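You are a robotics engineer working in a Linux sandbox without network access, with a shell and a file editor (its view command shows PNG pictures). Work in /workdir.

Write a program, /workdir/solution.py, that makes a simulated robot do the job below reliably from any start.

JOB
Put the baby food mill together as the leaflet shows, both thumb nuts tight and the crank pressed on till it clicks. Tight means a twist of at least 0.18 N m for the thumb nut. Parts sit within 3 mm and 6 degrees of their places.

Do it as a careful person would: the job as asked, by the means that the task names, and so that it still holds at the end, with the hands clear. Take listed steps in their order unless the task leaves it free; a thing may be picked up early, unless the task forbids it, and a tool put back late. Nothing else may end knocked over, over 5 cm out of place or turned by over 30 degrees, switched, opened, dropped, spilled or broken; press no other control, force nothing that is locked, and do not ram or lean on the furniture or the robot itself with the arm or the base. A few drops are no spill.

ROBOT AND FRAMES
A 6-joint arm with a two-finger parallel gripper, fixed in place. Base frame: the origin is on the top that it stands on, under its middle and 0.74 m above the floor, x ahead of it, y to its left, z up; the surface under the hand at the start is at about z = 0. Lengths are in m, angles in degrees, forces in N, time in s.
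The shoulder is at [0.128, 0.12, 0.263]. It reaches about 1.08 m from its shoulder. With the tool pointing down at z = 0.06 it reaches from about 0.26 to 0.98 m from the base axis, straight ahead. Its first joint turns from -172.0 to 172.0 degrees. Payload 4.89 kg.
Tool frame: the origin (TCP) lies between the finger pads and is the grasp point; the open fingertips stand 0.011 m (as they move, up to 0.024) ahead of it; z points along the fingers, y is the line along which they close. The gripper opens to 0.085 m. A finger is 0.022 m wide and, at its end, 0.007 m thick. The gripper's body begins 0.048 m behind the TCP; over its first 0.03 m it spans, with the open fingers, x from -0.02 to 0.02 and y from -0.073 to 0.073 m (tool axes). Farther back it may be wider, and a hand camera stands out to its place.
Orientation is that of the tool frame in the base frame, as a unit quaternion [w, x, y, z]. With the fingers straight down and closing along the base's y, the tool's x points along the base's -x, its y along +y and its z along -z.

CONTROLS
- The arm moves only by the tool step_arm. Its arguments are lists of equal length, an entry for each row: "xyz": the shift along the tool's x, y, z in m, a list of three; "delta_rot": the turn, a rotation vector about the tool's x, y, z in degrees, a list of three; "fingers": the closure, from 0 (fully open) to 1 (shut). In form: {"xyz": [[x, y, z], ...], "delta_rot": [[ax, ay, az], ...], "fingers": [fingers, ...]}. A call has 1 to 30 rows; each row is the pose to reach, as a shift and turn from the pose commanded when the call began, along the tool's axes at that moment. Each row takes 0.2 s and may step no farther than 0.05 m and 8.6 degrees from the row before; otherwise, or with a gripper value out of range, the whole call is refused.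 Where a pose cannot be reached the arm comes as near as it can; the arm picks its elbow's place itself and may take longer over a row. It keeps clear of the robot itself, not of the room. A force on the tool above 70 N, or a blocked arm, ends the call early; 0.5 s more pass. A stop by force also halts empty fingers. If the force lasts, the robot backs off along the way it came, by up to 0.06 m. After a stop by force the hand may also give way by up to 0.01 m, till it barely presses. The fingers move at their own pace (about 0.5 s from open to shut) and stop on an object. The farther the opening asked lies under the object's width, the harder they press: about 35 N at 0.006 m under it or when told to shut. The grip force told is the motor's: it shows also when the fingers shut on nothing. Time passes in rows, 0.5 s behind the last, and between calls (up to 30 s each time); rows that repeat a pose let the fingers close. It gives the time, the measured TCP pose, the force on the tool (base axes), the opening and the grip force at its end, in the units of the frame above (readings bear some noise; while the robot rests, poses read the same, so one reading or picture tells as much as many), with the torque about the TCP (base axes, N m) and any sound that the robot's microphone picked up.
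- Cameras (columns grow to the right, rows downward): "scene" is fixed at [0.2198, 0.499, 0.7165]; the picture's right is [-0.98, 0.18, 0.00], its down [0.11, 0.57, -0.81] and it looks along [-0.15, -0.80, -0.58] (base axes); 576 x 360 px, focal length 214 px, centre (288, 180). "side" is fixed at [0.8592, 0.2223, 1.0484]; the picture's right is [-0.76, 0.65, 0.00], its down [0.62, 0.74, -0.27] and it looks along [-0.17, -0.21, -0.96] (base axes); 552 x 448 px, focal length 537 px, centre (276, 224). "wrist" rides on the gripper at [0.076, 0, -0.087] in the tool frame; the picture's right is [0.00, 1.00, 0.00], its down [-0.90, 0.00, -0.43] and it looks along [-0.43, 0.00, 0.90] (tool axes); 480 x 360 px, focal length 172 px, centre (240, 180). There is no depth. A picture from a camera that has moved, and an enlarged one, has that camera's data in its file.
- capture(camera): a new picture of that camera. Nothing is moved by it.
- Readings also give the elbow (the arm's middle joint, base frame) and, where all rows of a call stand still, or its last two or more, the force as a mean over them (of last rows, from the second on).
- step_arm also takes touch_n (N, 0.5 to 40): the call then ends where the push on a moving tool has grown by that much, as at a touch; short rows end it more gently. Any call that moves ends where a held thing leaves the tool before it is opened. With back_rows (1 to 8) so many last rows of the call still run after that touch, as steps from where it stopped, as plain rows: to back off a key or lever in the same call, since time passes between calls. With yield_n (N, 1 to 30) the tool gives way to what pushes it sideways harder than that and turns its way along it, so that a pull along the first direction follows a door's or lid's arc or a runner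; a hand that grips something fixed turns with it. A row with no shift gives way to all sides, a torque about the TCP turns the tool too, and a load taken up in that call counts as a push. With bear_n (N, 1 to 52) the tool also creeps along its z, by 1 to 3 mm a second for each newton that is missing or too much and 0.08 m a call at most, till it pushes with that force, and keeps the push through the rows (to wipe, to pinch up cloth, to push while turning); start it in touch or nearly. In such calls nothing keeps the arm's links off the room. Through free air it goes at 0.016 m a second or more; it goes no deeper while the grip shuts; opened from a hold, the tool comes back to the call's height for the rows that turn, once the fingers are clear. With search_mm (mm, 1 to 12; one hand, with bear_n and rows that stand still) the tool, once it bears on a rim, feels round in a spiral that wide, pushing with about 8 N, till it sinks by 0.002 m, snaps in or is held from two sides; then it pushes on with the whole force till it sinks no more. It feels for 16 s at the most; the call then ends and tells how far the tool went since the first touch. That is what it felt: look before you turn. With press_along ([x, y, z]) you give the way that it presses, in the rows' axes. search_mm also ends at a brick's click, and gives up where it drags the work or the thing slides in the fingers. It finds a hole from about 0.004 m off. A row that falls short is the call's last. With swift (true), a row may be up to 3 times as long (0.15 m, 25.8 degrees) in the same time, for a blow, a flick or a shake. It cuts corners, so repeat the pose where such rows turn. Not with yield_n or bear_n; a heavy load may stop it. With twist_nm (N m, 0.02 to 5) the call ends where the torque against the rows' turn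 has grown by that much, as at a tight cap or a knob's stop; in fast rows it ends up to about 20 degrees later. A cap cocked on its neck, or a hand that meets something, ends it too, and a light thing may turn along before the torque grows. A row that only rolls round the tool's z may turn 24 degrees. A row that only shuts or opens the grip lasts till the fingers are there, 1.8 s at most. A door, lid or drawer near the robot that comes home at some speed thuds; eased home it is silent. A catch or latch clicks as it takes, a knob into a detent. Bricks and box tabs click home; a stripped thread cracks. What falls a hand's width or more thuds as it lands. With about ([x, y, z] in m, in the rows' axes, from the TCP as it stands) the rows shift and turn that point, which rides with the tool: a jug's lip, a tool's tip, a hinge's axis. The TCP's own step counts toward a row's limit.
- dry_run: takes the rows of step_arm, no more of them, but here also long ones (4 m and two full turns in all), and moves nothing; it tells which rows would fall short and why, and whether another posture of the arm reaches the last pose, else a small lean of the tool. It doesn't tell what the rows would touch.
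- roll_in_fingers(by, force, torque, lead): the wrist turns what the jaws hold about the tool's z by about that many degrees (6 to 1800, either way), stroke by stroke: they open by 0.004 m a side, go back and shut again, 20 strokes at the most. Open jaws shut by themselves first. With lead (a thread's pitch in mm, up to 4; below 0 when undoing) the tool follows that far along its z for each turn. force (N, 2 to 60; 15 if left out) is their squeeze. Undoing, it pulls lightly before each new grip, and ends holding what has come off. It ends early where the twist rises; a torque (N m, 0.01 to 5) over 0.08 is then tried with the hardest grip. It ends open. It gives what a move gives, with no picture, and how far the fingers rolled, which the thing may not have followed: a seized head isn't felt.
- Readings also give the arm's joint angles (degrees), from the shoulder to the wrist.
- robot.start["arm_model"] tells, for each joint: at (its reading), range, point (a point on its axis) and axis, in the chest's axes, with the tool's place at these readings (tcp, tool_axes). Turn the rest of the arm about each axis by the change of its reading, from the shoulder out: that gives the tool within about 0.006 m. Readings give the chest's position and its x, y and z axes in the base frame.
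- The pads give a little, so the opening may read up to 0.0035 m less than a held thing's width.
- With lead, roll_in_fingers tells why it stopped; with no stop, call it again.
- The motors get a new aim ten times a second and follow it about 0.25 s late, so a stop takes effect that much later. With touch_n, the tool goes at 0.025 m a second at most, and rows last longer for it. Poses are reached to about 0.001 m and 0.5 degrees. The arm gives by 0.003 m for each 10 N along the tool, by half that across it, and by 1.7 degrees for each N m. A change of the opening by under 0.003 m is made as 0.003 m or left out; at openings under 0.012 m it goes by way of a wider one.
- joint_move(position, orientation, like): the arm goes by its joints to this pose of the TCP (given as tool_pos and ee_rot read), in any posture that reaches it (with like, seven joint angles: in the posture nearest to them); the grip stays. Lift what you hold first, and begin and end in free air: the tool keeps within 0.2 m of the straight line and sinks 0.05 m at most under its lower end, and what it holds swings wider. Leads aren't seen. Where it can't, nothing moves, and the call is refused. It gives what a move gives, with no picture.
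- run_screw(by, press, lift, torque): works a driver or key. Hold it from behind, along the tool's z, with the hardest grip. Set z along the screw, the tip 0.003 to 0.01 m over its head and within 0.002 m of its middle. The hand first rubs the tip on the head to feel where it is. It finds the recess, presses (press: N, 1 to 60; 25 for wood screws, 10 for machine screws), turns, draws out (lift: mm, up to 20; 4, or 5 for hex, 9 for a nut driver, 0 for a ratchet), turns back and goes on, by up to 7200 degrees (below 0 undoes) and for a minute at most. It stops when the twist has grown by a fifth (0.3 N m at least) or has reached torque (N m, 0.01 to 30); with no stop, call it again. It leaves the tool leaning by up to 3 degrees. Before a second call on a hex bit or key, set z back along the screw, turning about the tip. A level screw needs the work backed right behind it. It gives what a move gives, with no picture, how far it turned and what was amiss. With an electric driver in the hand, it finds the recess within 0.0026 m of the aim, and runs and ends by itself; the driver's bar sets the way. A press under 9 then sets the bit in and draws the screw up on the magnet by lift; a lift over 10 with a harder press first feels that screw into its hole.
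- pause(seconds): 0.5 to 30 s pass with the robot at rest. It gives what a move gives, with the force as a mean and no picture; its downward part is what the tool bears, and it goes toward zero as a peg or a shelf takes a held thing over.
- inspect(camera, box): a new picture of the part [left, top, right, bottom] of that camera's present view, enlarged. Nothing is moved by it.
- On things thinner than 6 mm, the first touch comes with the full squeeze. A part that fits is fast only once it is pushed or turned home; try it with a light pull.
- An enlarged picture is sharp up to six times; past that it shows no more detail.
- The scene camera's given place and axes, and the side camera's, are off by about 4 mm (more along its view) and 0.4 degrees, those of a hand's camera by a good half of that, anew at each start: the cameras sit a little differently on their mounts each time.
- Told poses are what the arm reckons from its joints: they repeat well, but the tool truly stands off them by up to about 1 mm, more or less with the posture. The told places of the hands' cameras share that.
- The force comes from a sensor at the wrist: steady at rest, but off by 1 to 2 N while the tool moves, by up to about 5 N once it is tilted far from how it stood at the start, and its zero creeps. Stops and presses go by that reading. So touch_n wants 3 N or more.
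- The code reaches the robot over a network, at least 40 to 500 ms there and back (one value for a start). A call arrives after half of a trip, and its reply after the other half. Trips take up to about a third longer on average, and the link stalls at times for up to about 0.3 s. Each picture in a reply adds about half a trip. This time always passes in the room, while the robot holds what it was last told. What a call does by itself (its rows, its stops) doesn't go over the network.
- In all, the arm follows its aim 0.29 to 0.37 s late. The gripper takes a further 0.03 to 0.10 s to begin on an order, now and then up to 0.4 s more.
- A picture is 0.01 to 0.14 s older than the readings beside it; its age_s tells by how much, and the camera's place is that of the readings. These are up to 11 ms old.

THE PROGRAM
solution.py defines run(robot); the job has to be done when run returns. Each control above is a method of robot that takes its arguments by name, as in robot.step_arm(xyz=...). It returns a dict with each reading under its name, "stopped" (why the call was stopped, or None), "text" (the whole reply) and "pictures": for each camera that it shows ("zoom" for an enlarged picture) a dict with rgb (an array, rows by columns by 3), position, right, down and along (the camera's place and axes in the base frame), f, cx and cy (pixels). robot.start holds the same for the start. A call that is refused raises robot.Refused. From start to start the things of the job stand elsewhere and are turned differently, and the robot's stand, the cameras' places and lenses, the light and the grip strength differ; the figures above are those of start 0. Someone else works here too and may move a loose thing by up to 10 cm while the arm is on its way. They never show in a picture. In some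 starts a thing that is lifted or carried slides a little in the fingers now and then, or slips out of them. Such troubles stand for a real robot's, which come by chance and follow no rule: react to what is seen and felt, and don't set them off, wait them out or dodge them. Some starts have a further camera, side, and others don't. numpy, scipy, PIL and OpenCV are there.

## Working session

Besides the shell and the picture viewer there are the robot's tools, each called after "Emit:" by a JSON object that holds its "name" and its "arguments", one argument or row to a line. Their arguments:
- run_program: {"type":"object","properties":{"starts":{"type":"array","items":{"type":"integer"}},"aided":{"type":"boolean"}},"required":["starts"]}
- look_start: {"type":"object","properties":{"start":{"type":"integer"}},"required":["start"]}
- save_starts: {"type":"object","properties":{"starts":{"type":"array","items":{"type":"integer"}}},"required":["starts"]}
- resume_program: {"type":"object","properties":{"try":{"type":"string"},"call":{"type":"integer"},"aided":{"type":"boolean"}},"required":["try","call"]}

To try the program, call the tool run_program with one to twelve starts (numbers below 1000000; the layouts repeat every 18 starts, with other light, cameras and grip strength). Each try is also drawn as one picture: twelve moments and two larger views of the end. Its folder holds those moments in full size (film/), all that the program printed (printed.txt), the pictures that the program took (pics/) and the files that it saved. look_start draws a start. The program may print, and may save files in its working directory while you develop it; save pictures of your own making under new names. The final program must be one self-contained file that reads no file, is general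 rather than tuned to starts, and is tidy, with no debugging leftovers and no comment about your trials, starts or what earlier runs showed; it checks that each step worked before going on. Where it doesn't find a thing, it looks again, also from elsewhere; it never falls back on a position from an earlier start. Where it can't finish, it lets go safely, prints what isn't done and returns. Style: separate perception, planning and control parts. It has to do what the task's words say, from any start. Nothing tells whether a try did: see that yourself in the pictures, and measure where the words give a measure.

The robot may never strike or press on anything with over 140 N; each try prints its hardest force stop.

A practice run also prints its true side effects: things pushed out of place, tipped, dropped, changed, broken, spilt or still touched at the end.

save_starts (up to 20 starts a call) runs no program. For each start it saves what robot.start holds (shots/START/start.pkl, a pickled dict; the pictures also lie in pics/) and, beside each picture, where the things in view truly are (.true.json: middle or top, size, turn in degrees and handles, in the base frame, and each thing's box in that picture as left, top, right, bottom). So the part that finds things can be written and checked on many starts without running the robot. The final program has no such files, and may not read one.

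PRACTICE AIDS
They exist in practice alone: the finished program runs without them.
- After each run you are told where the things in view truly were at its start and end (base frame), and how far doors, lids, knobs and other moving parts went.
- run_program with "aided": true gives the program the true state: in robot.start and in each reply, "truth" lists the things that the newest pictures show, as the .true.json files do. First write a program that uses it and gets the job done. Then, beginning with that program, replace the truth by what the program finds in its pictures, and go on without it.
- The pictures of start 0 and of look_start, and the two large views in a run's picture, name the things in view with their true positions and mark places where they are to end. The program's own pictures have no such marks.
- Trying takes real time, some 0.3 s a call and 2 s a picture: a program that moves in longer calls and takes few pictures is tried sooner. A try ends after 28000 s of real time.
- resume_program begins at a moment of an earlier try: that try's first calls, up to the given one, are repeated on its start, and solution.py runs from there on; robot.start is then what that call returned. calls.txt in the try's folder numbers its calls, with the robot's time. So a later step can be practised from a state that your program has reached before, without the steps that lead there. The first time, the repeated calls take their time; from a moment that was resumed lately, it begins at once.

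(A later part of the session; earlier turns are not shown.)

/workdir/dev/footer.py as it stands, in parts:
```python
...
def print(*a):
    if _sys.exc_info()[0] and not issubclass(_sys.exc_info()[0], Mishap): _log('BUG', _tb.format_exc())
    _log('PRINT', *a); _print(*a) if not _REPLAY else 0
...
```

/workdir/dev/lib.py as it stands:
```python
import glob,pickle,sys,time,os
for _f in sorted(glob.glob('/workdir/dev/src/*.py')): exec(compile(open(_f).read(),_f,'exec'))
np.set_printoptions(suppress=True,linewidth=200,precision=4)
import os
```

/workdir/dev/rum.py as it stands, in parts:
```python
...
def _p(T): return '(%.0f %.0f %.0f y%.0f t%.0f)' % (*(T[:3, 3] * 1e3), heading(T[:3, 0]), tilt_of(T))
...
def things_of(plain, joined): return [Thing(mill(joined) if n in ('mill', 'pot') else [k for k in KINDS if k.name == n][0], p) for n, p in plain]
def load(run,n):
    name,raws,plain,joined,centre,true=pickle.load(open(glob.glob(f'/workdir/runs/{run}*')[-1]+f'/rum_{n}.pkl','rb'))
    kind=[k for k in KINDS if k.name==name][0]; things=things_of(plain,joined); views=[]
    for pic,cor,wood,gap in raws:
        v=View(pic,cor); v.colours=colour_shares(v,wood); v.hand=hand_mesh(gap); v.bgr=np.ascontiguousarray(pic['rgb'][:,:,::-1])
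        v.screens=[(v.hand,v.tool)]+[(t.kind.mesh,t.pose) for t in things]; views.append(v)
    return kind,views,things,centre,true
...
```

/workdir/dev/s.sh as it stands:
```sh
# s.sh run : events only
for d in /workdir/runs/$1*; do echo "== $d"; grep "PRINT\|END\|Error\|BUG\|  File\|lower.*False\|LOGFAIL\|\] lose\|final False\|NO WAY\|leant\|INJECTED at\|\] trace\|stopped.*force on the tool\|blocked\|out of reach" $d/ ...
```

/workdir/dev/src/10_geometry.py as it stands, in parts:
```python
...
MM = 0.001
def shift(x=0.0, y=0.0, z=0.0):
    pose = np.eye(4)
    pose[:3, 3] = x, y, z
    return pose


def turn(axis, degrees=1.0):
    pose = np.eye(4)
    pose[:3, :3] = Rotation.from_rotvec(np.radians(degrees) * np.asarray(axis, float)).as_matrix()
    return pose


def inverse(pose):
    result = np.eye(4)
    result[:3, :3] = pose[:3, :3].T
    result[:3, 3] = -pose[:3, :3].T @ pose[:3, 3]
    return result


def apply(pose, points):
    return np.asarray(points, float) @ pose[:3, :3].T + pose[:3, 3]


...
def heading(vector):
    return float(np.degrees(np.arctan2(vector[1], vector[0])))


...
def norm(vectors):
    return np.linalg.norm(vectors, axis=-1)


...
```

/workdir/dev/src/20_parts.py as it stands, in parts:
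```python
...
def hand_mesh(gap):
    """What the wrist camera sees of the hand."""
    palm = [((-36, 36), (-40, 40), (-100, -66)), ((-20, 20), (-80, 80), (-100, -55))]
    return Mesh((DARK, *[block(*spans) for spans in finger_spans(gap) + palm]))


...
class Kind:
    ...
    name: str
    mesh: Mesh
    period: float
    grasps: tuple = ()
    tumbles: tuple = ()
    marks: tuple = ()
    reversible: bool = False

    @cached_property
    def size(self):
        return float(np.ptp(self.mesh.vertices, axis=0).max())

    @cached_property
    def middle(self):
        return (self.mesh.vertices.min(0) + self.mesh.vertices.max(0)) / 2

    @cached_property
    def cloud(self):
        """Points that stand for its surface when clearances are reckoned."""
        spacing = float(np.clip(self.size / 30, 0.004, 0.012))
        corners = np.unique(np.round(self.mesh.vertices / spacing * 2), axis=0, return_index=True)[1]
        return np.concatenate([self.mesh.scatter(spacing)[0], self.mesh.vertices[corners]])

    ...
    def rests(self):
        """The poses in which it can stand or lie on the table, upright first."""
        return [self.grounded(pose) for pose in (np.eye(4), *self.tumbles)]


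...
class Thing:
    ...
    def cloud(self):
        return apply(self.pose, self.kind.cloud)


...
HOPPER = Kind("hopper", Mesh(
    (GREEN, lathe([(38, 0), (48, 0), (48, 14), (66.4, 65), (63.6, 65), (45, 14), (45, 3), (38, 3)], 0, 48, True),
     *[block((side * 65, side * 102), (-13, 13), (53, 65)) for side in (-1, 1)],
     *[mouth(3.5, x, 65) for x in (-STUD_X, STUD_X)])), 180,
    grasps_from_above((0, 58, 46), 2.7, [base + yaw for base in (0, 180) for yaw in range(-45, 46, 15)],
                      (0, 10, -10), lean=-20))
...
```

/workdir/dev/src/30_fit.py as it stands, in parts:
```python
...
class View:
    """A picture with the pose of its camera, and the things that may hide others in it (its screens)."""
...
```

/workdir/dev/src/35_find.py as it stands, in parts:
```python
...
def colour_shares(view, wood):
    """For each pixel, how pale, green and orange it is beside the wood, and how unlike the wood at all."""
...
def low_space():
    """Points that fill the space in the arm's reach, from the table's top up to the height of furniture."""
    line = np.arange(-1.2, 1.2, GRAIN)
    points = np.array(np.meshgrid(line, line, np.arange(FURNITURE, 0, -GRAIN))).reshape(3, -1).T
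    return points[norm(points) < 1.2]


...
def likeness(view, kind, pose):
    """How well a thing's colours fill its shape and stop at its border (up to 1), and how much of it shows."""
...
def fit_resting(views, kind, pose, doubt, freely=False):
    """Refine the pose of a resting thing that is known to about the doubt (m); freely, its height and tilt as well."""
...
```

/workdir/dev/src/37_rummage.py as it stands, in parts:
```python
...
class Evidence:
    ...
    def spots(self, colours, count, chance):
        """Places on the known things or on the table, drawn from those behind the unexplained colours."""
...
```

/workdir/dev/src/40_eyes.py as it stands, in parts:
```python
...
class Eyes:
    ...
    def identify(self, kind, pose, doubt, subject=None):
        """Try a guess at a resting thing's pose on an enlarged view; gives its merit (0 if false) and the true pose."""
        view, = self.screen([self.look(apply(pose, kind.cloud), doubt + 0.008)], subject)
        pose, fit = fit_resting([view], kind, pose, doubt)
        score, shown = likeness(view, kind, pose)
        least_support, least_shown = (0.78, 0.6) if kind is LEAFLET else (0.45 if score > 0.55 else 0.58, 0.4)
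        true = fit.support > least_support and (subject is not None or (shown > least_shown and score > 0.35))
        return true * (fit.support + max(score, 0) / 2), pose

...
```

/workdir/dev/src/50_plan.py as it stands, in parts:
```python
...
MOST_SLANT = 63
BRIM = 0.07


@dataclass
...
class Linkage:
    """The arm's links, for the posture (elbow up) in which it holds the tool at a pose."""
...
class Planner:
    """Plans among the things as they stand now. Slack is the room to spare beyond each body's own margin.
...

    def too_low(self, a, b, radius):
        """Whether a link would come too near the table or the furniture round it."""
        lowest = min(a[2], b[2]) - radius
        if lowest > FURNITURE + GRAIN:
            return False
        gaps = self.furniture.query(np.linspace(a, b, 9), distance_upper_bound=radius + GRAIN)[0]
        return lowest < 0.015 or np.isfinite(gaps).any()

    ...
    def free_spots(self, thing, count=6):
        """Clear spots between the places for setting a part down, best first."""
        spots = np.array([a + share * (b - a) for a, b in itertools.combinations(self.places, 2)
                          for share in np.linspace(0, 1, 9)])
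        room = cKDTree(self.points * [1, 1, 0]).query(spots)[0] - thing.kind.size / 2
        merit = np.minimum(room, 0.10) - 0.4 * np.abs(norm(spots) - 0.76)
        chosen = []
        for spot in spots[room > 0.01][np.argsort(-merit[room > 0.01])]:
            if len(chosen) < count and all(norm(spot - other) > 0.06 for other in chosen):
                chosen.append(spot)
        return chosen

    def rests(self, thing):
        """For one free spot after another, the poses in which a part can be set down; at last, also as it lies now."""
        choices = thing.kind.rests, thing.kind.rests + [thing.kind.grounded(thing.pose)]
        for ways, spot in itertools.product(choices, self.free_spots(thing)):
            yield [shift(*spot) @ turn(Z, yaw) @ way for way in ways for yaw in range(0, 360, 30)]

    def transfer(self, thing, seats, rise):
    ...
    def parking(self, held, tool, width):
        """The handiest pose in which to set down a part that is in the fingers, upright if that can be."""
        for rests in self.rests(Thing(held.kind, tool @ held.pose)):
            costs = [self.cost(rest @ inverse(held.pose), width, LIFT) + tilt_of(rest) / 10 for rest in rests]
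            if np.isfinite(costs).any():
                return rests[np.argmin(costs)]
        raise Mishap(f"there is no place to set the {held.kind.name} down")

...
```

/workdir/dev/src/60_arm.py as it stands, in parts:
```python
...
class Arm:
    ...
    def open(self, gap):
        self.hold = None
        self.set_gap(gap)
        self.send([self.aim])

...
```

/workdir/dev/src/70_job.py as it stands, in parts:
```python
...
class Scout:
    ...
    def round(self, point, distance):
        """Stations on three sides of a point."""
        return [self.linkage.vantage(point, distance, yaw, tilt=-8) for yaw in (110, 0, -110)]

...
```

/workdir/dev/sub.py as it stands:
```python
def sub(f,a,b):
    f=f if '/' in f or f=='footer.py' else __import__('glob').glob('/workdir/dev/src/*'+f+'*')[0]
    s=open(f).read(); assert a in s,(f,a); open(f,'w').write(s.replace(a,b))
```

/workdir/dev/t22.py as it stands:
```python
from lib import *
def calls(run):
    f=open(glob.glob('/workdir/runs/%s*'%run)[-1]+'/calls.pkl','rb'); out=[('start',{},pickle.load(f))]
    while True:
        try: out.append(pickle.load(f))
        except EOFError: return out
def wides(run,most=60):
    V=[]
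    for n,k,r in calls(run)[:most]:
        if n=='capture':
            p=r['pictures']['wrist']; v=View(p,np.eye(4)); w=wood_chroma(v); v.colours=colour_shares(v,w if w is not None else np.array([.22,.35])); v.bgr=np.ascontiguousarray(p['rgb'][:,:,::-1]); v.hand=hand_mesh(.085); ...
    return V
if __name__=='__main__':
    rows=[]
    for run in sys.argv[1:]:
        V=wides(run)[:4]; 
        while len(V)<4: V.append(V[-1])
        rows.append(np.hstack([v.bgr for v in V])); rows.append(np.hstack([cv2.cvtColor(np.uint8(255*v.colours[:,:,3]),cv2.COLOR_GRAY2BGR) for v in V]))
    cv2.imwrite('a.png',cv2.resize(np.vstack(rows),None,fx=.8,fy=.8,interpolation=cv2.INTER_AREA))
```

Emit:
{"name": "run_program", "arguments": {
  "starts": [36,37,38,39,40,41,42,43,44]
}}

```text
start 36: the program ran to its end; ended at 1330 s after 485 calls; force stops 0; side effects: none; picture: runs/027_start36/film.png
truly, at the start (base frame, m): food mill pot middle [0.627, 0.085, 0.071], turned 140.0 degrees; mill hopper middle [0.923, -0.068, 0.033], turned 134.0 degrees; sieve disc middle [0.847, -0.315, 0.009], turned -174.0 degrees; mill paddle middle [0.706, -0.223, 0.044], turned 37.0 degrees; pressure sleeve middle [0.81, -0.209, 0.015], turned 146.0 degrees; bridge bar middle [0.806, -0.141, 0.004], turned 135.0 degrees; thumb nut middle [0.664, -0.108, 0.008], turned 122.0 degrees; thumb nut middle [0.903, -0.233, 0.008], turned -45.0 degrees; mill crank middle [0.793, 0.006, 0.02], turned -137.0 degrees; food mill leaflet middle [0.383, -0.076, 0.133], turned 146.0 degrees
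truly, at the end (base frame, m): food mill pot middle [0.625, 0.085, 0.071], turned 140.0 degrees; mill hopper middle [0.625, 0.085, 0.091], turned 140.0 degrees; sieve disc middle [0.625, 0.085, 0.071], turned -163.0 degrees; mill paddle middle [0.626, 0.085, 0.108], turned -42.0 degrees; pressure sleeve middle [0.626, 0.086, 0.109], turned 100.0 degrees; bridge bar middle [0.626, 0.085, 0.128], turned 139.0 degrees; thumb nut middle [0.688, 0.032, 0.14], turned 103.0 degrees; thumb nut middle [0.563, 0.138, 0.14], turned -71.0 degrees; mill crank middle [0.608, 0.102, 0.158], turned 136.0 degrees; food mill leaflet middle [0.383, -0.076, 0.133], turned 146.0 degrees
sieve disc in the hopper: the sieve disc is not where it was
the sieve disc caught on its way down
paddle on the disc's peg: the part slipped out of the fingers
paddle on the disc's peg: the paddle is not where it was
sleeve on the shaft: the part slipped out of the fingers
crank pressed on: the part slipped out of the fingers
The mill is put together.

start 37: the program ran to its end; ended at 823 s after 338 calls; force stops 0; side effects: none; picture: runs/027_start37/film.png
truly, at the start (base frame, m): food mill pot middle [0.573, 0.067, 0.071], turned -31.0 degrees; mill hopper middle [0.937, -0.088, 0.033], turned -58.0 degrees; sieve disc middle [0.83, -0.304, 0.009], turned -59.0 degrees; mill paddle middle [0.711, -0.236, 0.044], turned 61.0 degrees; pressure sleeve middle [0.652, -0.177, 0.015], turned 124.0 degrees; bridge bar middle [0.761, -0.12, 0.004], turned 131.0 degrees; thumb nut middle [0.701, -0.149, 0.008], turned 83.0 degrees; thumb nut middle [0.892, -0.227, 0.008], turned -20.0 degrees; mill crank middle [0.791, -0.016, 0.02], turned -135.0 degrees; food mill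 leaflet middle [0.363, -0.162, 0.133], turned 142.0 degrees
truly, at the end (base frame, m): food mill pot middle [0.572, 0.066, 0.071], turned -31.0 degrees; mill hopper middle [0.572, 0.065, 0.091], turned -30.0 degrees; sieve disc middle [0.572, 0.065, 0.071], turned -21.0 degrees; mill paddle middle [0.572, 0.065, 0.108], turned 149.0 degrees; pressure sleeve middle [0.572, 0.066, 0.109], turned 140.0 degrees; bridge bar middle [0.572, 0.066, 0.128], turned 149.0 degrees; thumb nut middle [0.642, 0.024, 0.14], turned 67.0 degrees; thumb nut middle [0.501, 0.107, 0.14], turned -38.0 degrees; mill crank middle [0.552, 0.078, 0.158], turned 149.0 degrees
sleeve on the shaft: the sleeve is not where it was
The mill is put together.

start 38: the program ran to its end; ended at 802 s after 327 calls; force stops 0; side effects: none; picture: runs/027_start38/film.png
truly, at the start (base frame, m): food mill pot middle [0.582, 0.028, 0.071], turned 51.0 degrees; mill hopper middle [0.909, -0.158, 0.033], turned 143.0 degrees; sieve disc middle [0.852, -0.382, 0.009], turned 136.0 degrees; mill paddle middle [0.726, -0.308, 0.044], turned 33.0 degrees; pressure sleeve middle [0.687, -0.238, 0.015], turned -169.0 degrees; bridge bar middle [0.766, -0.197, 0.004], turned 136.0 degrees; thumb nut middle [0.665, -0.176, 0.008], turned 91.0 degrees; thumb nut middle [0.879, -0.305, 0.008], turned -44.0 degrees; mill crank middle [0.73, -0.038, 0.011], turned 23.0 degrees
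truly, at the end (base frame, m): food mill pot middle [0.58, 0.028, 0.071], turned 51.0 degrees; mill hopper middle [0.58, 0.027, 0.091], turned -129.0 degrees; sieve disc middle [0.58, 0.028, 0.071], turned -168.0 degrees; mill paddle middle [0.58, 0.027, 0.108], turned 50.0 degrees; pressure sleeve middle [0.58, 0.027, 0.109], turned -152.0 degrees; bridge bar middle [0.58, 0.027, 0.128], turned -129.0 degrees; thumb nut middle [0.632, 0.092, 0.14], turned 93.0 degrees; thumb nut middle [0.528, -0.036, 0.14], turned -58.0 degrees; mill crank middle [0.595, 0.046, 0.158], turned 51.0 degrees
The mill is put together.

start 39: the program ran to its end; ended at 851 s after 305 calls; force stops 0; side effects: none; picture: runs/027_start39/film.png
truly, at the start (base frame, m): food mill pot middle [0.524, -0.298, 0.071], turned 106.0 degrees; mill hopper middle [0.573, -0.662, 0.033], turned 86.0 degrees; sieve disc middle [0.334, -0.755, 0.009], turned -175.0 degrees; mill paddle middle [0.332, -0.646, 0.044], turned 1.0 degrees; pressure sleeve middle [0.391, -0.589, 0.015], turned 113.0 degrees; bridge bar middle [0.47, -0.62, 0.004], turned 90.0 degrees; thumb nut middle [0.391, -0.536, 0.008], turned -76.0 degrees; thumb nut middle [0.426, -0.695, 0.008], turned -89.0 degrees; mill crank middle [0.548, -0.525, 0.02], turned 176.0 degrees; food mill leaflet middle [0.215, -0.306, 0.133], turned 84.0 degrees
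truly, at the end (base frame, m): food mill pot middle [0.523, -0.297, 0.071], turned 107.0 degrees; mill hopper middle [0.523, -0.297, 0.091], turned 107.0 degrees; sieve disc middle [0.523, -0.297, 0.071], turned -84.0 degrees; mill paddle middle [0.523, -0.298, 0.108], turned 105.0 degrees; pressure sleeve middle [0.523, -0.298, 0.109], turned 146.0 degrees; bridge bar middle [0.522, -0.297, 0.128], turned 107.0 degrees; thumb nut middle [0.546, -0.376, 0.14], turned -95.0 degrees; thumb nut middle [0.499, -0.219, 0.14], turned -98.0 degrees; mill crank middle [0.516, -0.274, 0.158], turned 107.0 degrees
The mill is put together.

start 40: the program ran to its end; ended at 1106 s after 406 calls; force stops 0; side effects: none; picture: runs/027_start40/film.png
truly, at the start (base frame, m): food mill pot middle [0.642, 0.078, 0.071], turned -145.0 degrees; mill hopper middle [0.916, -0.117, 0.033], turned 135.0 degrees; sieve disc middle [0.791, -0.327, 0.009], turned 175.0 degrees; mill paddle middle [0.741, -0.221, 0.044], turned 39.0 degrees; pressure sleeve middle [0.829, -0.238, 0.015], turned -163.0 degrees; bridge bar middle [0.806, -0.141, 0.004], turned 135.0 degrees; thumb nut middle [0.695, -0.149, 0.008], turned 141.0 degrees; thumb nut middle [0.905, -0.25, 0.008], turned 62.0 degrees; mill crank middle [0.82, -0.004, 0.011], turned -127.0 degrees
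truly, at the end (base frame, m): food mill pot middle [0.64, 0.078, 0.071], turned -145.0 degrees; mill hopper middle [0.64, 0.077, 0.091], turned -145.0 degrees; sieve disc middle [0.641, 0.076, 0.071], turned -138.0 degrees; mill paddle middle [0.641, 0.077, 0.108], turned 34.0 degrees; pressure sleeve middle [0.641, 0.076, 0.109], turned -145.0 degrees; bridge bar middle [0.641, 0.077, 0.128], turned -145.0 degrees; thumb nut middle [0.707, 0.125, 0.14], turned -166.0 degrees; thumb nut middle [0.573, 0.031, 0.14], turned 126.0 degrees; mill crank middle [0.621, 0.063, 0.158], turned -145.0 degrees; food mill leaflet middle [0.405, -0.096, 0.133], turned 133.0 degrees
sieve disc in the hopper: the sieve disc is not where it was
the thumb nut caught on its way down
crank pressed on: the part slipped out of the fingers
The mill is put together.

start 41: the program ran to its end; ended at 758 s after 317 calls; force stops 0; side effects: none; picture: runs/027_start41/film.png
truly, at the start (base frame, m): food mill pot middle [0.641, 0.059, 0.071], turned 26.0 degrees; mill hopper middle [0.967, -0.129, 0.033], turned 136.0 degrees; sieve disc middle [0.855, -0.348, 0.009], turned -152.0 degrees; mill paddle middle [0.761, -0.262, 0.044], turned 54.0 degrees; pressure sleeve middle [0.748, -0.183, 0.015], turned -165.0 degrees; bridge bar middle [0.836, -0.18, 0.004], turned 133.0 degrees; thumb nut middle [0.667, -0.185, 0.008], turned -175.0 degrees; thumb nut middle [0.947, -0.272, 0.008], turned -54.0 degrees; mill crank middle [0.825, -0.043, 0.02], turned -121.0 degrees; food mill leaflet middle [0.5, -0.241, 0.133], turned 134.0 degrees
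truly, at the end (base frame, m): food mill pot middle [0.639, 0.059, 0.071], turned 25.0 degrees; mill hopper middle [0.638, 0.059, 0.091], turned -155.0 degrees; sieve disc middle [0.638, 0.06, 0.071], turned -129.0 degrees; mill paddle middle [0.638, 0.059, 0.108], turned 24.0 degrees; pressure sleeve middle [0.638, 0.059, 0.109], turned -147.0 degrees; bridge bar middle [0.638, 0.06, 0.128], turned -155.0 degrees; thumb nut middle [0.713, 0.094, 0.14], turned -150.0 degrees; thumb nut middle [0.564, 0.025, 0.14], turned -24.0 degrees; mill crank middle [0.616, 0.049, 0.158], turned -155.0 degrees
The mill is put together.

start 42: the program ran to its end; ended at 282 s after 207 calls; force stops 0; side effects: none; picture: runs/027_start42/film.png
truly, at the start (base frame, m): food mill pot middle [0.631, -0.041, 0.071], turned -14.0 degrees; mill hopper middle [0.945, -0.197, 0.033], turned 141.0 degrees; sieve disc middle [0.85, -0.425, 0.009], turned -166.0 degrees; mill paddle middle [0.79, -0.299, 0.044], turned 49.0 degrees; pressure sleeve middle [0.737, -0.209, 0.015], turned -167.0 degrees; bridge bar middle [0.841, -0.248, 0.004], turned 135.0 degrees; thumb nut middle [0.719, -0.261, 0.008], turned -48.0 degrees; thumb nut middle [0.944, -0.36, 0.008], turned -32.0 degrees; mill crank middle [0.826, -0.102, 0.02], turned -121.0 degrees; food mill leaflet middle [0.398, -0.159, 0.133], turned 130.0 degrees
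truly, at the end (base frame, m): food mill pot middle [0.631, -0.041, 0.071], turned -14.0 degrees; mill hopper middle [0.718, -0.173, 0.037], turned 161.0 degrees; sieve disc middle [0.85, -0.425, 0.009], turned -166.0 degrees; mill paddle middle [0.79, -0.299, 0.044], turned 49.0 degrees; pressure sleeve middle [0.732, -0.197, 0.015], turned -180.0 degrees; bridge bar middle [0.841, -0.248, 0.004], turned 135.0 degrees; thumb nut middle [0.719, -0.261, 0.008], turned -48.0 degrees; thumb nut middle [0.944, -0.36, 0.008], turned -32.0 degrees; mill crank middle [0.826, -0.102, 0.02], turned -121.0 degrees
the hopper caught on its way down
the hopper caught on its way down
the hopper caught on its way down
the hopper caught on its way down
the hopper caught on its way down
the hopper caught on its way down
the hopper caught on its way down
the hopper caught on its way down
the hopper caught on its way down
hopper on the studs: the hopper won't go down
hopper on the studs: there is no place to set the hopper down
hopper on the studs: there is no place to set the hopper down
hopper on the studs: there is no place to set the hopper down
hopper on the studs: there is no place to set the hopper down
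hopper on the studs: there is no place to set the hopper down
hopper on the studs: there is no place to set the hopper down
hopper on the studs: there is no place to set the hopper down
hopper on the studs: there is no place to set the hopper down
hopper on the studs: there is no place to set the hopper down
hopper on the studs: there is no place to set the hopper down
hopper on the studs: there is no place to set the hopper down
emptying the hand: there is no place to set the hopper down
emptying the hand: there is no place to set the hopper down
emptying the hand: there is no place to set the hopper down
Not done: hopper on the studs, sieve disc in the hopper, paddle on the disc's peg, sleeve on the shaft, bridge bar on the studs, first thumb nut tight, second thumb nut tight, crank pressed on

start 43: the program ran to its end; ended at 958 s after 339 calls; force stops 0; side effects: none; picture: runs/027_start43/film.png
truly, at the start (base frame, m): food mill pot middle [0.588, 0.105, 0.071], turned 86.0 degrees; mill hopper middle [0.913, -0.095, 0.033], turned 135.0 degrees; sieve disc middle [0.801, -0.318, 0.009], turned -39.0 degrees; mill paddle middle [0.714, -0.22, 0.044], turned 46.0 degrees; pressure sleeve middle [0.623, -0.107, 0.015], turned 116.0 degrees; bridge bar middle [0.81, -0.149, 0.004], turned 135.0 degrees; thumb nut middle [0.691, -0.074, 0.008], turned 47.0 degrees; thumb nut middle [0.892, -0.264, 0.008], turned -46.0 degrees; mill crank middle [0.784, -0.008, 0.02], turned -136.0 degrees
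truly, at the end (base frame, m): food mill pot middle [0.587, 0.106, 0.071], turned 86.0 degrees; mill hopper middle [0.587, 0.106, 0.091], turned 86.0 degrees; sieve disc middle [0.587, 0.106, 0.071], turned -47.0 degrees; mill paddle middle [0.587, 0.106, 0.108], turned 85.0 degrees; pressure sleeve middle [0.587, 0.106, 0.109], turned 130.0 degrees; bridge bar middle [0.586, 0.106, 0.128], turned -94.0 degrees; thumb nut middle [0.592, 0.188, 0.14], turned 156.0 degrees; thumb nut middle [0.581, 0.024, 0.14], turned -128.0 degrees; mill crank middle [0.585, 0.082, 0.158], turned -94.0 degrees
hopper on the studs: the part slipped out of the fingers
sieve disc in the hopper: the part slipped out of the fingers
The mill is put together.

start 44: the program ran to its end; ended at 2175 s after 1075 calls; force stops 0; side effects: none; picture: runs/027_start44/film.png
truly, at the start (base frame, m): food mill pot middle [0.628, -0.02, 0.071], turned 24.0 degrees; mill hopper middle [0.958, -0.203, 0.033], turned 134.0 degrees; sieve disc middle [0.853, -0.425, 0.009], turned -69.0 degrees; mill paddle middle [0.763, -0.35, 0.044], turned 39.0 degrees; pressure sleeve middle [0.74, -0.25, 0.015], turned -107.0 degrees; bridge bar middle [0.825, -0.244, 0.004], turned 133.0 degrees; thumb nut middle [0.726, -0.156, 0.008], turned 47.0 degrees; thumb nut middle [0.944, -0.34, 0.008], turned 81.0 degrees; mill crank middle [0.811, -0.1, 0.011], turned 43.0 degrees
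truly, at the end (base frame, m): food mill pot middle [0.627, -0.019, 0.071], turned 23.0 degrees; mill hopper middle [0.627, -0.019, 0.091], turned -157.0 degrees; sieve disc middle [0.627, -0.019, 0.071], turned -83.0 degrees; mill paddle middle [0.627, -0.019, 0.108], turned 21.0 degrees; pressure sleeve middle [0.627, -0.019, 0.109], turned -81.0 degrees; bridge bar middle [0.627, -0.019, 0.128], turned -157.0 degrees; thumb nut middle [0.702, 0.013, 0.14], turned 58.0 degrees; thumb nut middle [0.551, -0.051, 0.14], turned 67.0 degrees; mill crank middle [0.649, -0.01, 0.158], turned 23.0 degrees
the hopper caught on its way down
the hopper caught on its way down
the hopper caught on its way down
the hopper caught on its way down
the hopper caught on its way down
the hopper caught on its way down
the hopper caught on its way down
the hopper caught on its way down
the hopper caught on its way down
hopper on the studs: the hopper won't go down
the hopper caught on its way down
the hopper caught on its way down
the hopper caught on its way down
the hopper caught on its way down
the hopper caught on its way down
the hopper caught on its way down
the hopper caught on its way down
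the hopper caught on its way down
the hopper caught on its way down
hopper on the studs: the hopper won't go down
the hopper caught on its way down
the hopper caught on its way down
the hopper caught on its way down
the hopper caught on its way down
the hopper caught on its way down
the hopper caught on its way down
the hopper caught on its way down
the hopper caught on its way down
the hopper caught on its way down
hopper on the studs: the hopper won't go down
the hopper caught on its way down
the hopper caught on its way down
the hopper caught on its way down
the hopper caught on its way down
the hopper caught on its way down
the hopper caught on its way down
the hopper caught on its way down
the hopper caught on its way down
the hopper caught on its way down
hopper on the studs: the hopper won't go down
the hopper caught on its way down
hopper on the studs: the hopper can't be made out at its seat
the hopper caught on its way down
The mill is put together.
```

```bash
cd /workdir/dev; ls ../runs | tail -12; grep -n "STEP 0" -A48 ../runs/027_start42/log.txt | sed 's/ (.*\..s cpu)//' | cut -d- -f2- | cut -c1-190; grep "calibrate" ../runs/027_start4[24]/log.txt
```

```text
026_start0
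026_start16
026_start5
027_start36
027_start37
027_start38
027_start39
027_start40
027_start41
027_start42
027_start43
027_start44
48:[38 53s] STEP 0 hopper on the studs
[38 53s] path top 0.48 n 25 slack 0.040
[41 58s]   fit#19 nut (943.6 -361.6 0.0 | yaw 0.3 tilt 0.0) d [0.11 -0.26 0.01 -0.00 -0.00 1.77] sup 0.96 n 80
[41 58s] identify thumb nut like 0.93 shown 1.00 ok
[41 58s] transfer hopper t0>t0 pick
[41 58s] path top 0.48 n 25 slack 0.040
[43 62s]   fit#20 hopper (945.0 -196.6 -1.1 | yaw -11.0 tilt 0.0) d [0.34 0.99 -0.46 -0.00 0.00 -1.65] sup 0.73 n 298
[43 62s] identify hopper like 0.54 shown 0.92 ok
[45 67s] feel left -0.4 F [ 1.2 -0.3  0. ] 
[46 67s]   fit#21 hopper (945.3 -196.7 -1.1 | yaw -11.2 tilt 0.0) d [0.24 -0.07 0.02 -0.00 0.00 -0.19] sup 0.66 n 262
[46 67s] identify hopper like 0.42 shown 0.78 ok
[47 68s] grip 2.7 -> 4.8 F [ 1.1 -0.9 -0.1]
[48 71s] path top 0.25 n 31 slack 0.033
[53 75s]   fit#22 hopper (629.3 -42.5 156.0 | yaw -15.7 tilt 0.7) d [2.62 -0.47 -0.69 -0.65 -0.63 1.62] sup 0.60 n 808
[53 75s] fit_held True
[53 75s]   fit#23 pot (630.3 -41.4 -0.3 | yaw -13.9 tilt 0.2) d [-0.21 1.15 -0.06 0.03 0.15 -0.05] sup 0.88 n 721
[58 80s]   fit#24 hopper (630.6 -42.0 95.4 | yaw -14.8 tilt 0.1) d [1.06 0.03 0.09 -0.01 -0.36 0.94] sup 0.53 n 808
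[58 80s] fit_held True
[58 80s]   fit#25 pot (630.2 -41.3 -0.1 | yaw -14.0 tilt 0.1) d [-0.11 0.10 0.19 -0.04 0.07 -0.13] sup 0.89 n 520
[64 89s] settle err [-0.05  0.04 -0.1  -0.16]
[65 92s] feel left 0.2 F [ 1.7 -0.3 -0.5] 
[66 92s]   fit#26 hopper (629.9 -41.7 81.4 | yaw -13.6 tilt 0.1) d [-0.29 -0.10 -0.29 0.04 -0.04 -0.33] sup 0.62 n 274
[66 92s] fit_held True
[67 96s] feel left -0.1 F [ 1.7 -0.5 -0.6] 
[68 96s]   fit#27 hopper (630.5 -41.8 55.9 | yaw -14.3 tilt 0.1) d [0.70 0.01 -0.02 -0.01 -0.23 0.67] sup 0.65 n 271
[68 96s] fit_held True
[68 96s] lower hopper False
[68 96s] PRINT the hopper caught on its way down
[73 99s]   fit#28 hopper (630.2 -41.8 97.4 | yaw -17.2 tilt 0.2) d [3.08 0.11 0.31 -0.05 -0.83 2.81] sup 0.58 n 831
[73 99s] fit_held True
[73 99s]   fit#29 pot (630.1 -41.4 -0.3 | yaw -13.9 tilt 0.2) d [0.14 -0.01 -0.17 -0.04 0.22 0.13] sup 0.87 n 593
[79 109s] settle err [ 0.35  0.24  0.2  -0.37]
[80 112s] feel left -0.0 F [ 1.8 -0.1 -1.1] 
[81 112s]   fit#30 hopper (630.8 -41.9 80.4 | yaw -14.1 tilt 0.4) d [0.58 0.05 -0.08 0.03 -0.29 0.46] sup 0.65 n 271
[81 112s] fit_held True
[82 115s] feel left -0.1 F [ 1.8 -0.4 -0.6] 
[83 115s]   fit#31 hopper (631.2 -42.3 55.1 | yaw -13.8 tilt 0.4) d [-0.29 -0.02 -0.05 0.04 0.06 -0.31] sup 0.63 n 271
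[83 115s] fit_held True
[83 115s] lower hopper False
[83 115s] PRINT the hopper caught on its way down
[88 119s]   fit#32 hopper (630.7 -41.8 97.3 | yaw -16.2 tilt 0.5) d [2.42 0.03 0.11 -0.06 -0.61 2.33] sup 0.57 n 826
[88 119s] fit_held True
[88 119s]   fit#33 pot (630.2 -41.4 -0.5 | yaw -14.0 tilt 0.2) d [0.35 -0.01 -0.17 -0.03 0.21 -0.04] sup 0.86 n 648
[92 126s] settle err [-0.1  -0.08 -0.01  0.29]
[93 129s] feel left -0.1 F [ 1.7 -0.4 -0.9] 
[94 129s]   fit#34 hopper (629.8 -41.4 80.7 | yaw -12.8 tilt 0.4) d [-1.19 -0.04 -0.12 0.01 0.26 -1.18] sup 0.62 n 271
[94 129s] fit_held True
[95 132s] feel left 0.0 F [ 1.4 -0.1 -0.9] 
[96 132s]   fit#35 hopper (630.4 -41.9 55.4 | yaw -13.6 tilt 0.4) d [0.65 0.05 0.09 -0.01 -0.21 0.73] sup 0.63 n 269
../runs/027_start42/log.txt:[3 6s] calibrate True [-0.42 -0.55 2.44 0.01 -0.00 -0.11] (0.1s cpu)
../runs/027_start42/log.txt:[38 53s] calibrate True [-0.41 -0.50 2.43 0.03 -0.02 -0.11] (0.1s cpu)
../runs/027_start44/log.txt:[3 5s] calibrate True [-1.89 -2.13 -2.65 0.05 -0.04 -0.06] (0.1s cpu)
../runs/027_start44/log.txt:[34 51s] calibrate True [-2.03 -1.90 -2.64 0.16 0.04 -0.02] (0.2s cpu)
```

```bash
cd /workdir/dev; grep "hopper" ../runs/027_start42/log.txt | head -12 | cut -c1-170; cat g.py; python g.py 027_start42 0.6 20 21 24 27
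```

```text
[19 28s]   fit#6 hopper (944.7 -197.6 -0.6 | yaw 170.6 tilt 0.0) d [-5.27 0.61 -0.63 -0.00 0.00 -3.38] sup 0.80 n 264
[19 28s] identify hopper like 0.79 shown 0.78 ok (0.1s cpu)
[20 28s]   fit#7 hopper (944.8 -197.6 -0.7 | yaw 118.7 tilt 0.0) d [2.96 0.58 -0.68 -0.00 0.00 4.72] sup 0.73 n 297
[20 28s] identify hopper like 0.66 shown 0.84 ok (0.1s cpu)
[21 28s]   fit#8 hopper (944.8 -197.6 -0.7 | yaw 60.8 tilt 0.0) d [2.97 0.60 -0.69 -0.00 0.00 6.75] sup 0.74 n 294
[21 28s] identify hopper like 0.67 shown 0.84 ok (0.1s cpu)
[22 28s]   fit#9 hopper (1029.8 -203.3 -0.0 | yaw 140.8 tilt 0.0) d [6.40 3.06 -0.00 0.00 0.00 -3.16] sup 0.18 n 198
[22 28s] identify hopper like 0.17 shown 0.50 REJECTED (0.1s cpu)
[38 53s] STEP 0 hopper on the studs
[41 58s] transfer hopper t0>t0 pick (902.6 -248.9 68.2 | yaw 140.6 tilt 160.0) roll 9 str 0.905 -> (584.4 -90.5 127.6 | yaw 136.1 tilt 160.0) roll 11 final True (0.4s cpu
[43 62s]   fit#20 hopper (945.0 -196.6 -1.1 | yaw -11.0 tilt 0.0) d [0.34 0.99 -0.46 -0.00 0.00 -1.65] sup 0.73 n 298
[43 62s] identify hopper like 0.54 shown 0.92 ok (0.1s cpu)
import sys,cv2,glob,numpy as np
# g.py rundir scale n1 n2 ... -> dev/a.png (fit overlays, tiles 480x360, 3 or 4 per row)
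run=glob.glob('/workdir/runs/'+sys.argv[1]+'*')[-1]; sc=float(sys.argv[2]); T=[]
for n in sys.argv[3:]:
    f=glob.glob(run+'/fits/%03d_*'%int(n))[0]; im=cv2.imread(f)
    for k in range(im.shape[1]//480):
        t=cv2.resize(im[:,k*480:k*480+480],None,fx=sc,fy=sc,interpolation=cv2.INTER_AREA if sc<1 else cv2.INTER_CUBIC); cv2.putText(t,f.split('/')[-1][:-4],(3,14),0,.5,(0,0,255),1); T.append(t)
c=min(len(T),max(1,int(1700/(480*sc))))
while len(T)%c: T.append(np.zeros_like(T[0]))
cv2.imwrite('/workdir/dev/a.png',np.vstack([np.hstack(T[i:i+c]) for i in range(0,len(T),c)]))
```

View /workdir/dev/a.png

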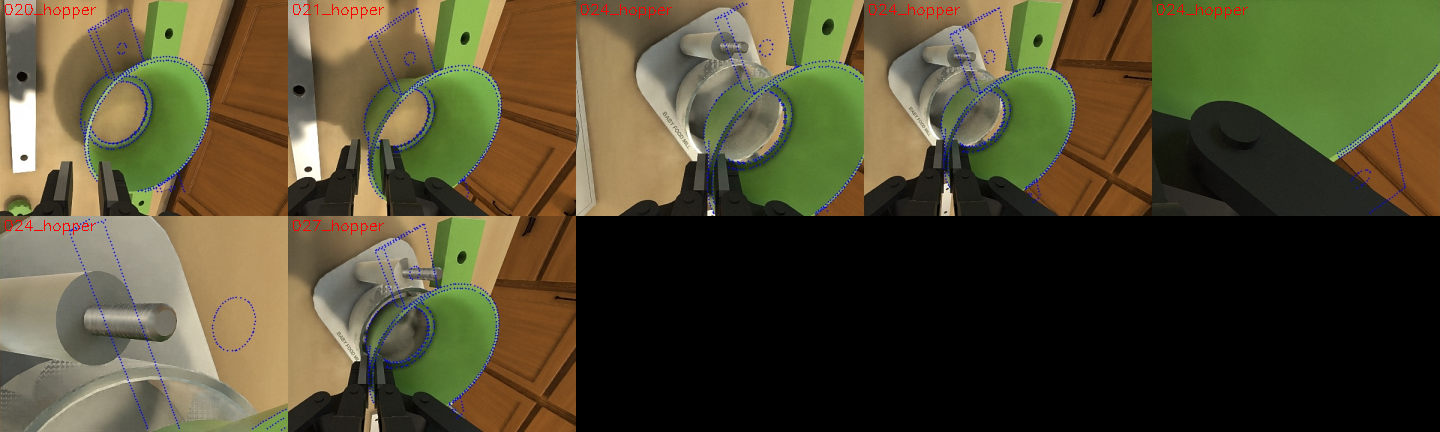

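```bash
cd /workdir/dev; grep "hopper" ../runs/027_start44/log.txt | head -10 | cut -c1-130; for s in 36 37 38 39 40 41 43; do echo $s; grep -B1 "identify hopper" ../runs/027_start$s/log.txt | grep -v "^--" | head -8 | sed 's/ d \[.*\] sup/ sup/; s/.*identify hopper//; s/(.*cpu)//; s/^\[.*fit#//' | paste - - | cut -c1-130; done
```

```text
[11 17s]   fit#4 hopper (959.5 -204.7 -0.2 | yaw 7.1 tilt 0.0) d [1.96 2.39 -0.24 -0.00 0.00 1.12] sup 0.80 n 263
[11 17s] identify hopper like 0.79 shown 0.72 ok (0.1s cpu)
[12 17s]   fit#5 hopper (959.5 -204.7 -0.3 | yaw 138.9 tilt 0.0) d [-6.15 2.41 -0.30 -0.00 0.00 -5.14] sup 0.75 n 292
[12 17s] identify hopper like 0.82 shown 0.79 ok (0.1s cpu)
[13 17s]   fit#6 hopper (959.5 -204.7 -0.3 | yaw 106.5 tilt 0.0) d [2.00 2.40 -0.29 -0.00 0.00 4.49] sup 0.73 n 291
[13 17s] identify hopper like 0.65 shown 0.79 ok (0.1s cpu)
[14 17s]   fit#7 hopper (959.5 -204.7 -0.3 | yaw 37.0 tilt 0.0) d [10.15 2.40 -0.32 -0.00 0.00 -5.05] sup 0.76 n 268
[14 17s] identify hopper like 0.75 shown 0.74 ok (0.1s cpu)
[34 51s] STEP 0 hopper on the studs
[37 57s] transfer hopper t0>t0 pick (918.7 -257.1 68.6 | yaw 142.1 tilt 160.0) roll 8 str 0.930 -> (605.9 -83.6 128.1 | yaw 158.6 
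36
4 hopper (923.8 -68.3 -0.5 | yaw 133.8 tilt 0.0) sup 0.93 n 329	 like 0.97 shown 1.00 ok 
20 hopper (923.9 -68.2 -0.7 | yaw -46.2 tilt 0.0) sup 0.90 n 302	 like 0.93 shown 0.93 ok 
21 hopper (923.7 -68.4 -0.4 | yaw -46.2 tilt 0.0) sup 0.88 n 279	 like 0.91 shown 0.78 ok 
37
7 hopper (938.9 -88.3 -0.1 | yaw 121.9 tilt 0.0) sup 0.90 n 317	 like 0.97 shown 0.96 ok 
27 hopper (936.8 -87.9 -0.6 | yaw -58.2 tilt 0.0) sup 0.90 n 278	 like 0.85 shown 0.88 ok 
28 hopper (937.0 -88.0 -0.7 | yaw -58.2 tilt 0.0) sup 0.82 n 256	 like 0.63 shown 0.75 ok 
38
4 hopper (909.0 -156.8 -0.5 | yaw 142.7 tilt 0.0) sup 0.90 n 329	 like 0.98 shown 1.00 ok 
20 hopper (908.5 -157.6 -0.9 | yaw -37.4 tilt 0.0) sup 0.87 n 294	 like 0.98 shown 0.91 ok 
21 hopper (908.6 -157.4 -0.7 | yaw -37.3 tilt 0.0) sup 0.86 n 260	 like 0.81 shown 0.77 ok 
39
4 hopper (573.0 -661.3 -0.6 | yaw 86.2 tilt 0.0) sup 0.93 n 334	 like 0.97 shown 1.00 ok 
13 hopper (572.7 -662.1 -0.3 | yaw 86.1 tilt 0.0) sup 0.87 n 301	 like 0.96 shown 0.88 ok 
14 hopper (573.0 -661.8 -0.2 | yaw 86.1 tilt 0.0) sup 0.86 n 273	 like 0.92 shown 0.73 ok 
40
4 hopper (914.9 -116.7 -0.8 | yaw 135.3 tilt 0.0) sup 0.91 n 332	 like 0.97 shown 1.00 ok 
28 hopper (916.6 -117.3 -0.9 | yaw -44.7 tilt 0.0) sup 0.84 n 295	 like 0.97 shown 0.90 ok 
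29 hopper (916.8 -117.3 -0.6 | yaw -44.6 tilt 0.0) sup 0.86 n 264	 like 0.78 shown 0.77 ok 
41
4 hopper (966.2 -128.6 -0.8 | yaw 136.0 tilt 0.0) sup 0.91 n 308	 like 0.96 shown 0.98 ok 
20 hopper (967.4 -129.0 -1.1 | yaw -43.9 tilt 0.0) sup 0.90 n 292	 like 0.93 shown 0.90 ok 
21 hopper (967.3 -129.3 -1.1 | yaw -43.9 tilt 0.0) sup 0.86 n 263	 like 0.73 shown 0.77 ok 
43
3 hopper (912.5 -95.9 -0.8 | yaw 135.3 tilt 0.0) sup 0.93 n 330	 like 0.97 shown 1.00 ok 
16 hopper (913.3 -94.8 -0.6 | yaw -44.6 tilt 0.0) sup 0.87 n 286	 like 0.81 shown 0.89 ok 
17 hopper (913.2 -94.6 -0.7 | yaw -44.7 tilt 0.0) sup 0.85 n 263	 like 0.72 shown 0.75 ok 
18 hopper (912.3 -91.9 -0.4 | yaw 131.9 tilt 0.0) sup 0.87 n 328	 like 0.97 shown 1.00 ok 
```

```bash
cd /workdir/dev; python g.py 027_start44 0.7 4 5; cp a.png b.png; python g.py 027_start42 0.7 6 7; python -c "
import cv2,numpy as np
cv2.imwrite('a.png',np.hstack([cv2.imread('b.png'),cv2.imread('a.png')]))"
```

```text
(no output)
```

View /workdir/dev/a.png

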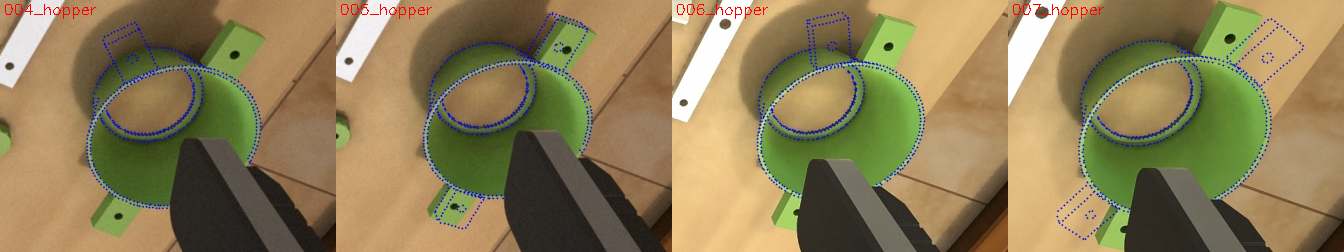

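```bash
cd /workdir/dev
python - <<'EOF'
from sub import sub
open('src/35_find.py','a').write('''

def fit_turning(view, kind, pose, doubt):
    """Refine the pose of a resting thing. A round body fits at any yaw, so the yaw is also sought by colour."""
    pose, fit = fit_resting([view], kind, pose, doubt)
    if not (kind.period and kind.grasps and 0.45 < fit.support < 0.88):
        return pose, fit
    turned = [pose @ turn(Z, yaw) for yaw in np.arange(-kind.period / 2, kind.period / 2, kind.period / 45)]
    likeliest = max(turned, key=lambda guess: likeness(view, kind, guess)[0])
    return max((pose, fit), fit_resting([view], kind, likeliest, 0.004), key=lambda found: found[1].support)
''')
sub('eyes','''        pose, fit = fit_resting([view], kind, pose, doubt)
        score, shown''','''        pose, fit = fit_turning(view, kind, pose, doubt)
        score, shown''')
sub('plan','''        room = cKDTree(self.points * [1, 1, 0]).query(spots)[0] - thing.kind.size / 2
        merit = np.minimum(room, 0.10) - 0.4 * np.abs(norm(spots) - 0.76)
        chosen = []
        for spot in spots[room > 0.01][np.argsort(-merit[room > 0.01])]:
            if len(chosen) < count and all(norm(spot - other) > 0.06 for other in chosen):
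                chosen.append(spot)
        return chosen
''','''        room = self.footprints.query(spots)[0]
        merit = np.minimum(room - thing.kind.size / 2, 0.10) - 0.4 * np.abs(norm(spots) - 0.76)
        roomy = room > np.ptp(thing.kind.cloud[:, :2], axis=0).min() / 2 + ELBOW_ROOM
        chosen = []
        for spot in spots[roomy][np.argsort(-merit[roomy])]:
            if len(chosen) < count and all(norm(spot - other) > 0.06 for other in chosen):
                chosen.append(spot)
        return chosen
''')
sub('plan','''            yield [shift(*spot) @ turn(Z, yaw) @ way for way in ways for yaw in range(0, 360, 30)]
''','''            poses = [shift(*spot) @ turn(Z, yaw) @ way for way in ways for yaw in range(0, 360, 30)]
            poses = [pose for pose in poses
                     if self.footprints.query(apply(pose, thing.kind.cloud) * [1, 1, 0])[0].min() > ELBOW_ROOM]
            if poses:
                yield poses
''')
sub('plan','''    def too_low(self''','''    @cached_property
    def footprints(self):
        return cKDTree(self.points * [1, 1, 0])

    def too_low(self''')
sub('plan','BRIM = 0.07\n','BRIM = 0.07\nELBOW_ROOM = 0.01\n')
EOF
cat > t30.py <<'EOF'
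from rum import *
from rum import _p
from t22 import calls
for run,ns,pose in (('027_start42',(19,20,21,43,46),(944.8,-197.4,170.6)),('027_start44',(11,12,13,14),(959.5,-204.7,7.1))):
    C=calls(run); n,_,cor,wood,things,lost,joined,places,*_=pickle.load(open('/workdir/runs/%s/state_0.pkl'%run,'rb')); things=things_of(things,joined)
    for i in ns:
        r=C[i][2]; v=View(list(r['pictures'].values())[0],cor); v.colours=colour_shares(v,wood); v.hand=hand_mesh(.085 if i<40 else .017); v.screens=[(v.hand,v.tool)]
        t0=time.time(); out=[]
        for dy in (0,40,-30,-60):
            p,f=fit_turning(v,HOPPER,shift(pose[0]*MM,pose[1]*MM)@turn(Z,pose[2]+dy),.008); out.append('y%.0f s%.2f'%(heading(p[:3,0])%180,f.support))
        print(run,i,out,'%.1fs'%((time.time()-t0)/4))
    hop=[t for t in things if t.kind is HOPPER][0]; others=[t for t in things if t is not hop]
    P=Planner(Linkage(C[0][2]),others,places,low_space()[:1]+5); g=HOPPER.grasps[3]
    print([ (np.round(r[0][:2,3]*1e3),len(r)) for r in P.rests(hop)], _p(P.parking(Thing(HOPPER,inverse(g.tool)),hop.pose@g.tool,g.width)))
EOF
python t30.py
```

```text
027_start42 19 ['y141 s0.94', 'y141 s0.94', 'y141 s0.94', 'y141 s0.94'] 0.3s
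027_start42 20 ['y141 s0.94', 'y141 s0.94', 'y141 s0.94', 'y141 s0.94'] 0.3s
027_start42 21 ['y141 s0.94', 'y141 s0.94', 'y141 s0.94', 'y141 s0.94'] 0.3s
027_start42 43 ['y141 s0.89', 'y141 s0.89', 'y141 s0.89', 'y141 s0.89'] 0.3s
027_start42 46 ['y141 s0.87', 'y141 s0.88', 'y141 s0.88', 'y141 s0.87'] 0.4s
[(array([ 915., -174.]), 4), (array([ 915., -174.]), 6)] (915 -174 0 y180 t0)
027_start44 11 ['y134 s0.89', 'y134 s0.90', 'y134 s0.89', 'y134 s0.90'] 0.3s
027_start44 12 ['y134 s0.88', 'y134 s0.88', 'y134 s0.88', 'y134 s0.89'] 0.3s
027_start44 13 ['y134 s0.92', 'y134 s0.92', 'y134 s0.92', 'y134 s0.92'] 0.3s
027_start44 14 ['y134 s0.91', 'y134 s0.91', 'y134 s0.91', 'y134 s0.90'] 0.3s
[(array([ 922., -179.]), 8), (array([ 956., -239.]), 4), (array([ 922., -179.]), 14), (array([ 956., -239.]), 8)] (922 -179 0 y180 t0)
```

```bash
cd /workdir/dev; for s in 36 37 40 43; do W=170 N=30 sh s.sh 027_start$s; done; grep -l "leant\|BUG" ../runs/027*/log.txt
```

```text
== /workdir/runs/027_start36
[71 130s] lose sieve disc
[71 130s] PRINT sieve disc in the hopper: the sieve disc is not where it was
[75 141s] lose sieve disc
[84 158s] trace sieve disc FOUND mid [ 786. -291.    9.]
[101 207s] lower sieve disc False
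[101 207s] PRINT the sieve disc caught on its way down
[131 265s] PRINT paddle on the disc's peg: the part slipped out of the fingers
[131 265s] lose paddle
[157 319s] trace paddle FOUND mid [ 827. -116.   13.]
[157 319s] transfer paddle t103>t103 pick
[171 366s] transfer paddle t102>t0 pick
[176 378s] lose paddle
[176 378s] PRINT paddle on the disc's peg: the paddle is not where it was
[202 435s] trace paddle FOUND mid [ 706. -222.   10.]
[202 435s] transfer paddle t99>t0 pick
[257 561s] PRINT sleeve on the shaft: the part slipped out of the fingers
[257 561s] lose sleeve
[261 568s] lose sleeve
[269 584s] trace sleeve FOUND mid [ 813. -207.   14.]
[431 1215s] PRINT crank pressed on: the part slipped out of the fingers
[431 1215s] lose crank
[437 1219s] lose crank
[443 1239s] trace crank FOUND mid [870.  65.  20.]
[485 1330s] PRINT The mill is put together.
[485 1330s] END
== /workdir/runs/027_start37
[144 201s] lose sleeve
[144 201s] PRINT sleeve on the shaft: the sleeve is not where it was
[148 209s] lose sleeve
[155 222s] trace sleeve FOUND mid [625. -94.  14.]
[338 823s] PRINT The mill is put together.
[338 823s] END
== /workdir/runs/027_start40
[78 122s] lose sleeve
[84 132s] lose sleeve
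[94 149s] trace sleeve FOUND mid [ 829. -238.   14.]
[96 166s] lose sieve disc
[96 166s] PRINT sieve disc in the hopper: the sieve disc is not where it was
[101 172s] lose sieve disc
[108 193s] trace sieve disc FOUND mid [ 731. -347.    9.]
[296 701s] lower thumb nut False
[296 701s] PRINT the thumb nut caught on its way down
[323 907s] transfer crank t90>t90 pick
[337 942s] transfer crank t90>t0 pick
[345 967s] PRINT crank pressed on: the part slipped out of the fingers
[345 967s] lose crank
[352 977s] lose crank
[358 995s] trace crank FOUND mid [ 761. -275.   11.]
[358 995s] transfer crank t90>t0 pick
[406 1105s] PRINT The mill is put together.
[406 1105s] END
== /workdir/runs/027_start43
[38 66s] PRINT hopper on the studs: the part slipped out of the fingers
[38 66s] lose hopper
[42 75s] lose hopper
[50 90s] trace hopper FOUND mid [912. -92.  32.]
[95 180s] PRINT sieve disc in the hopper: the part slipped out of the fingers
[95 180s] lose sieve disc
[99 188s] lose sieve disc
[108 203s] trace sieve disc FOUND mid [ 801. -318.    9.]
[339 957s] PRINT The mill is put together.
[339 957s] END
```

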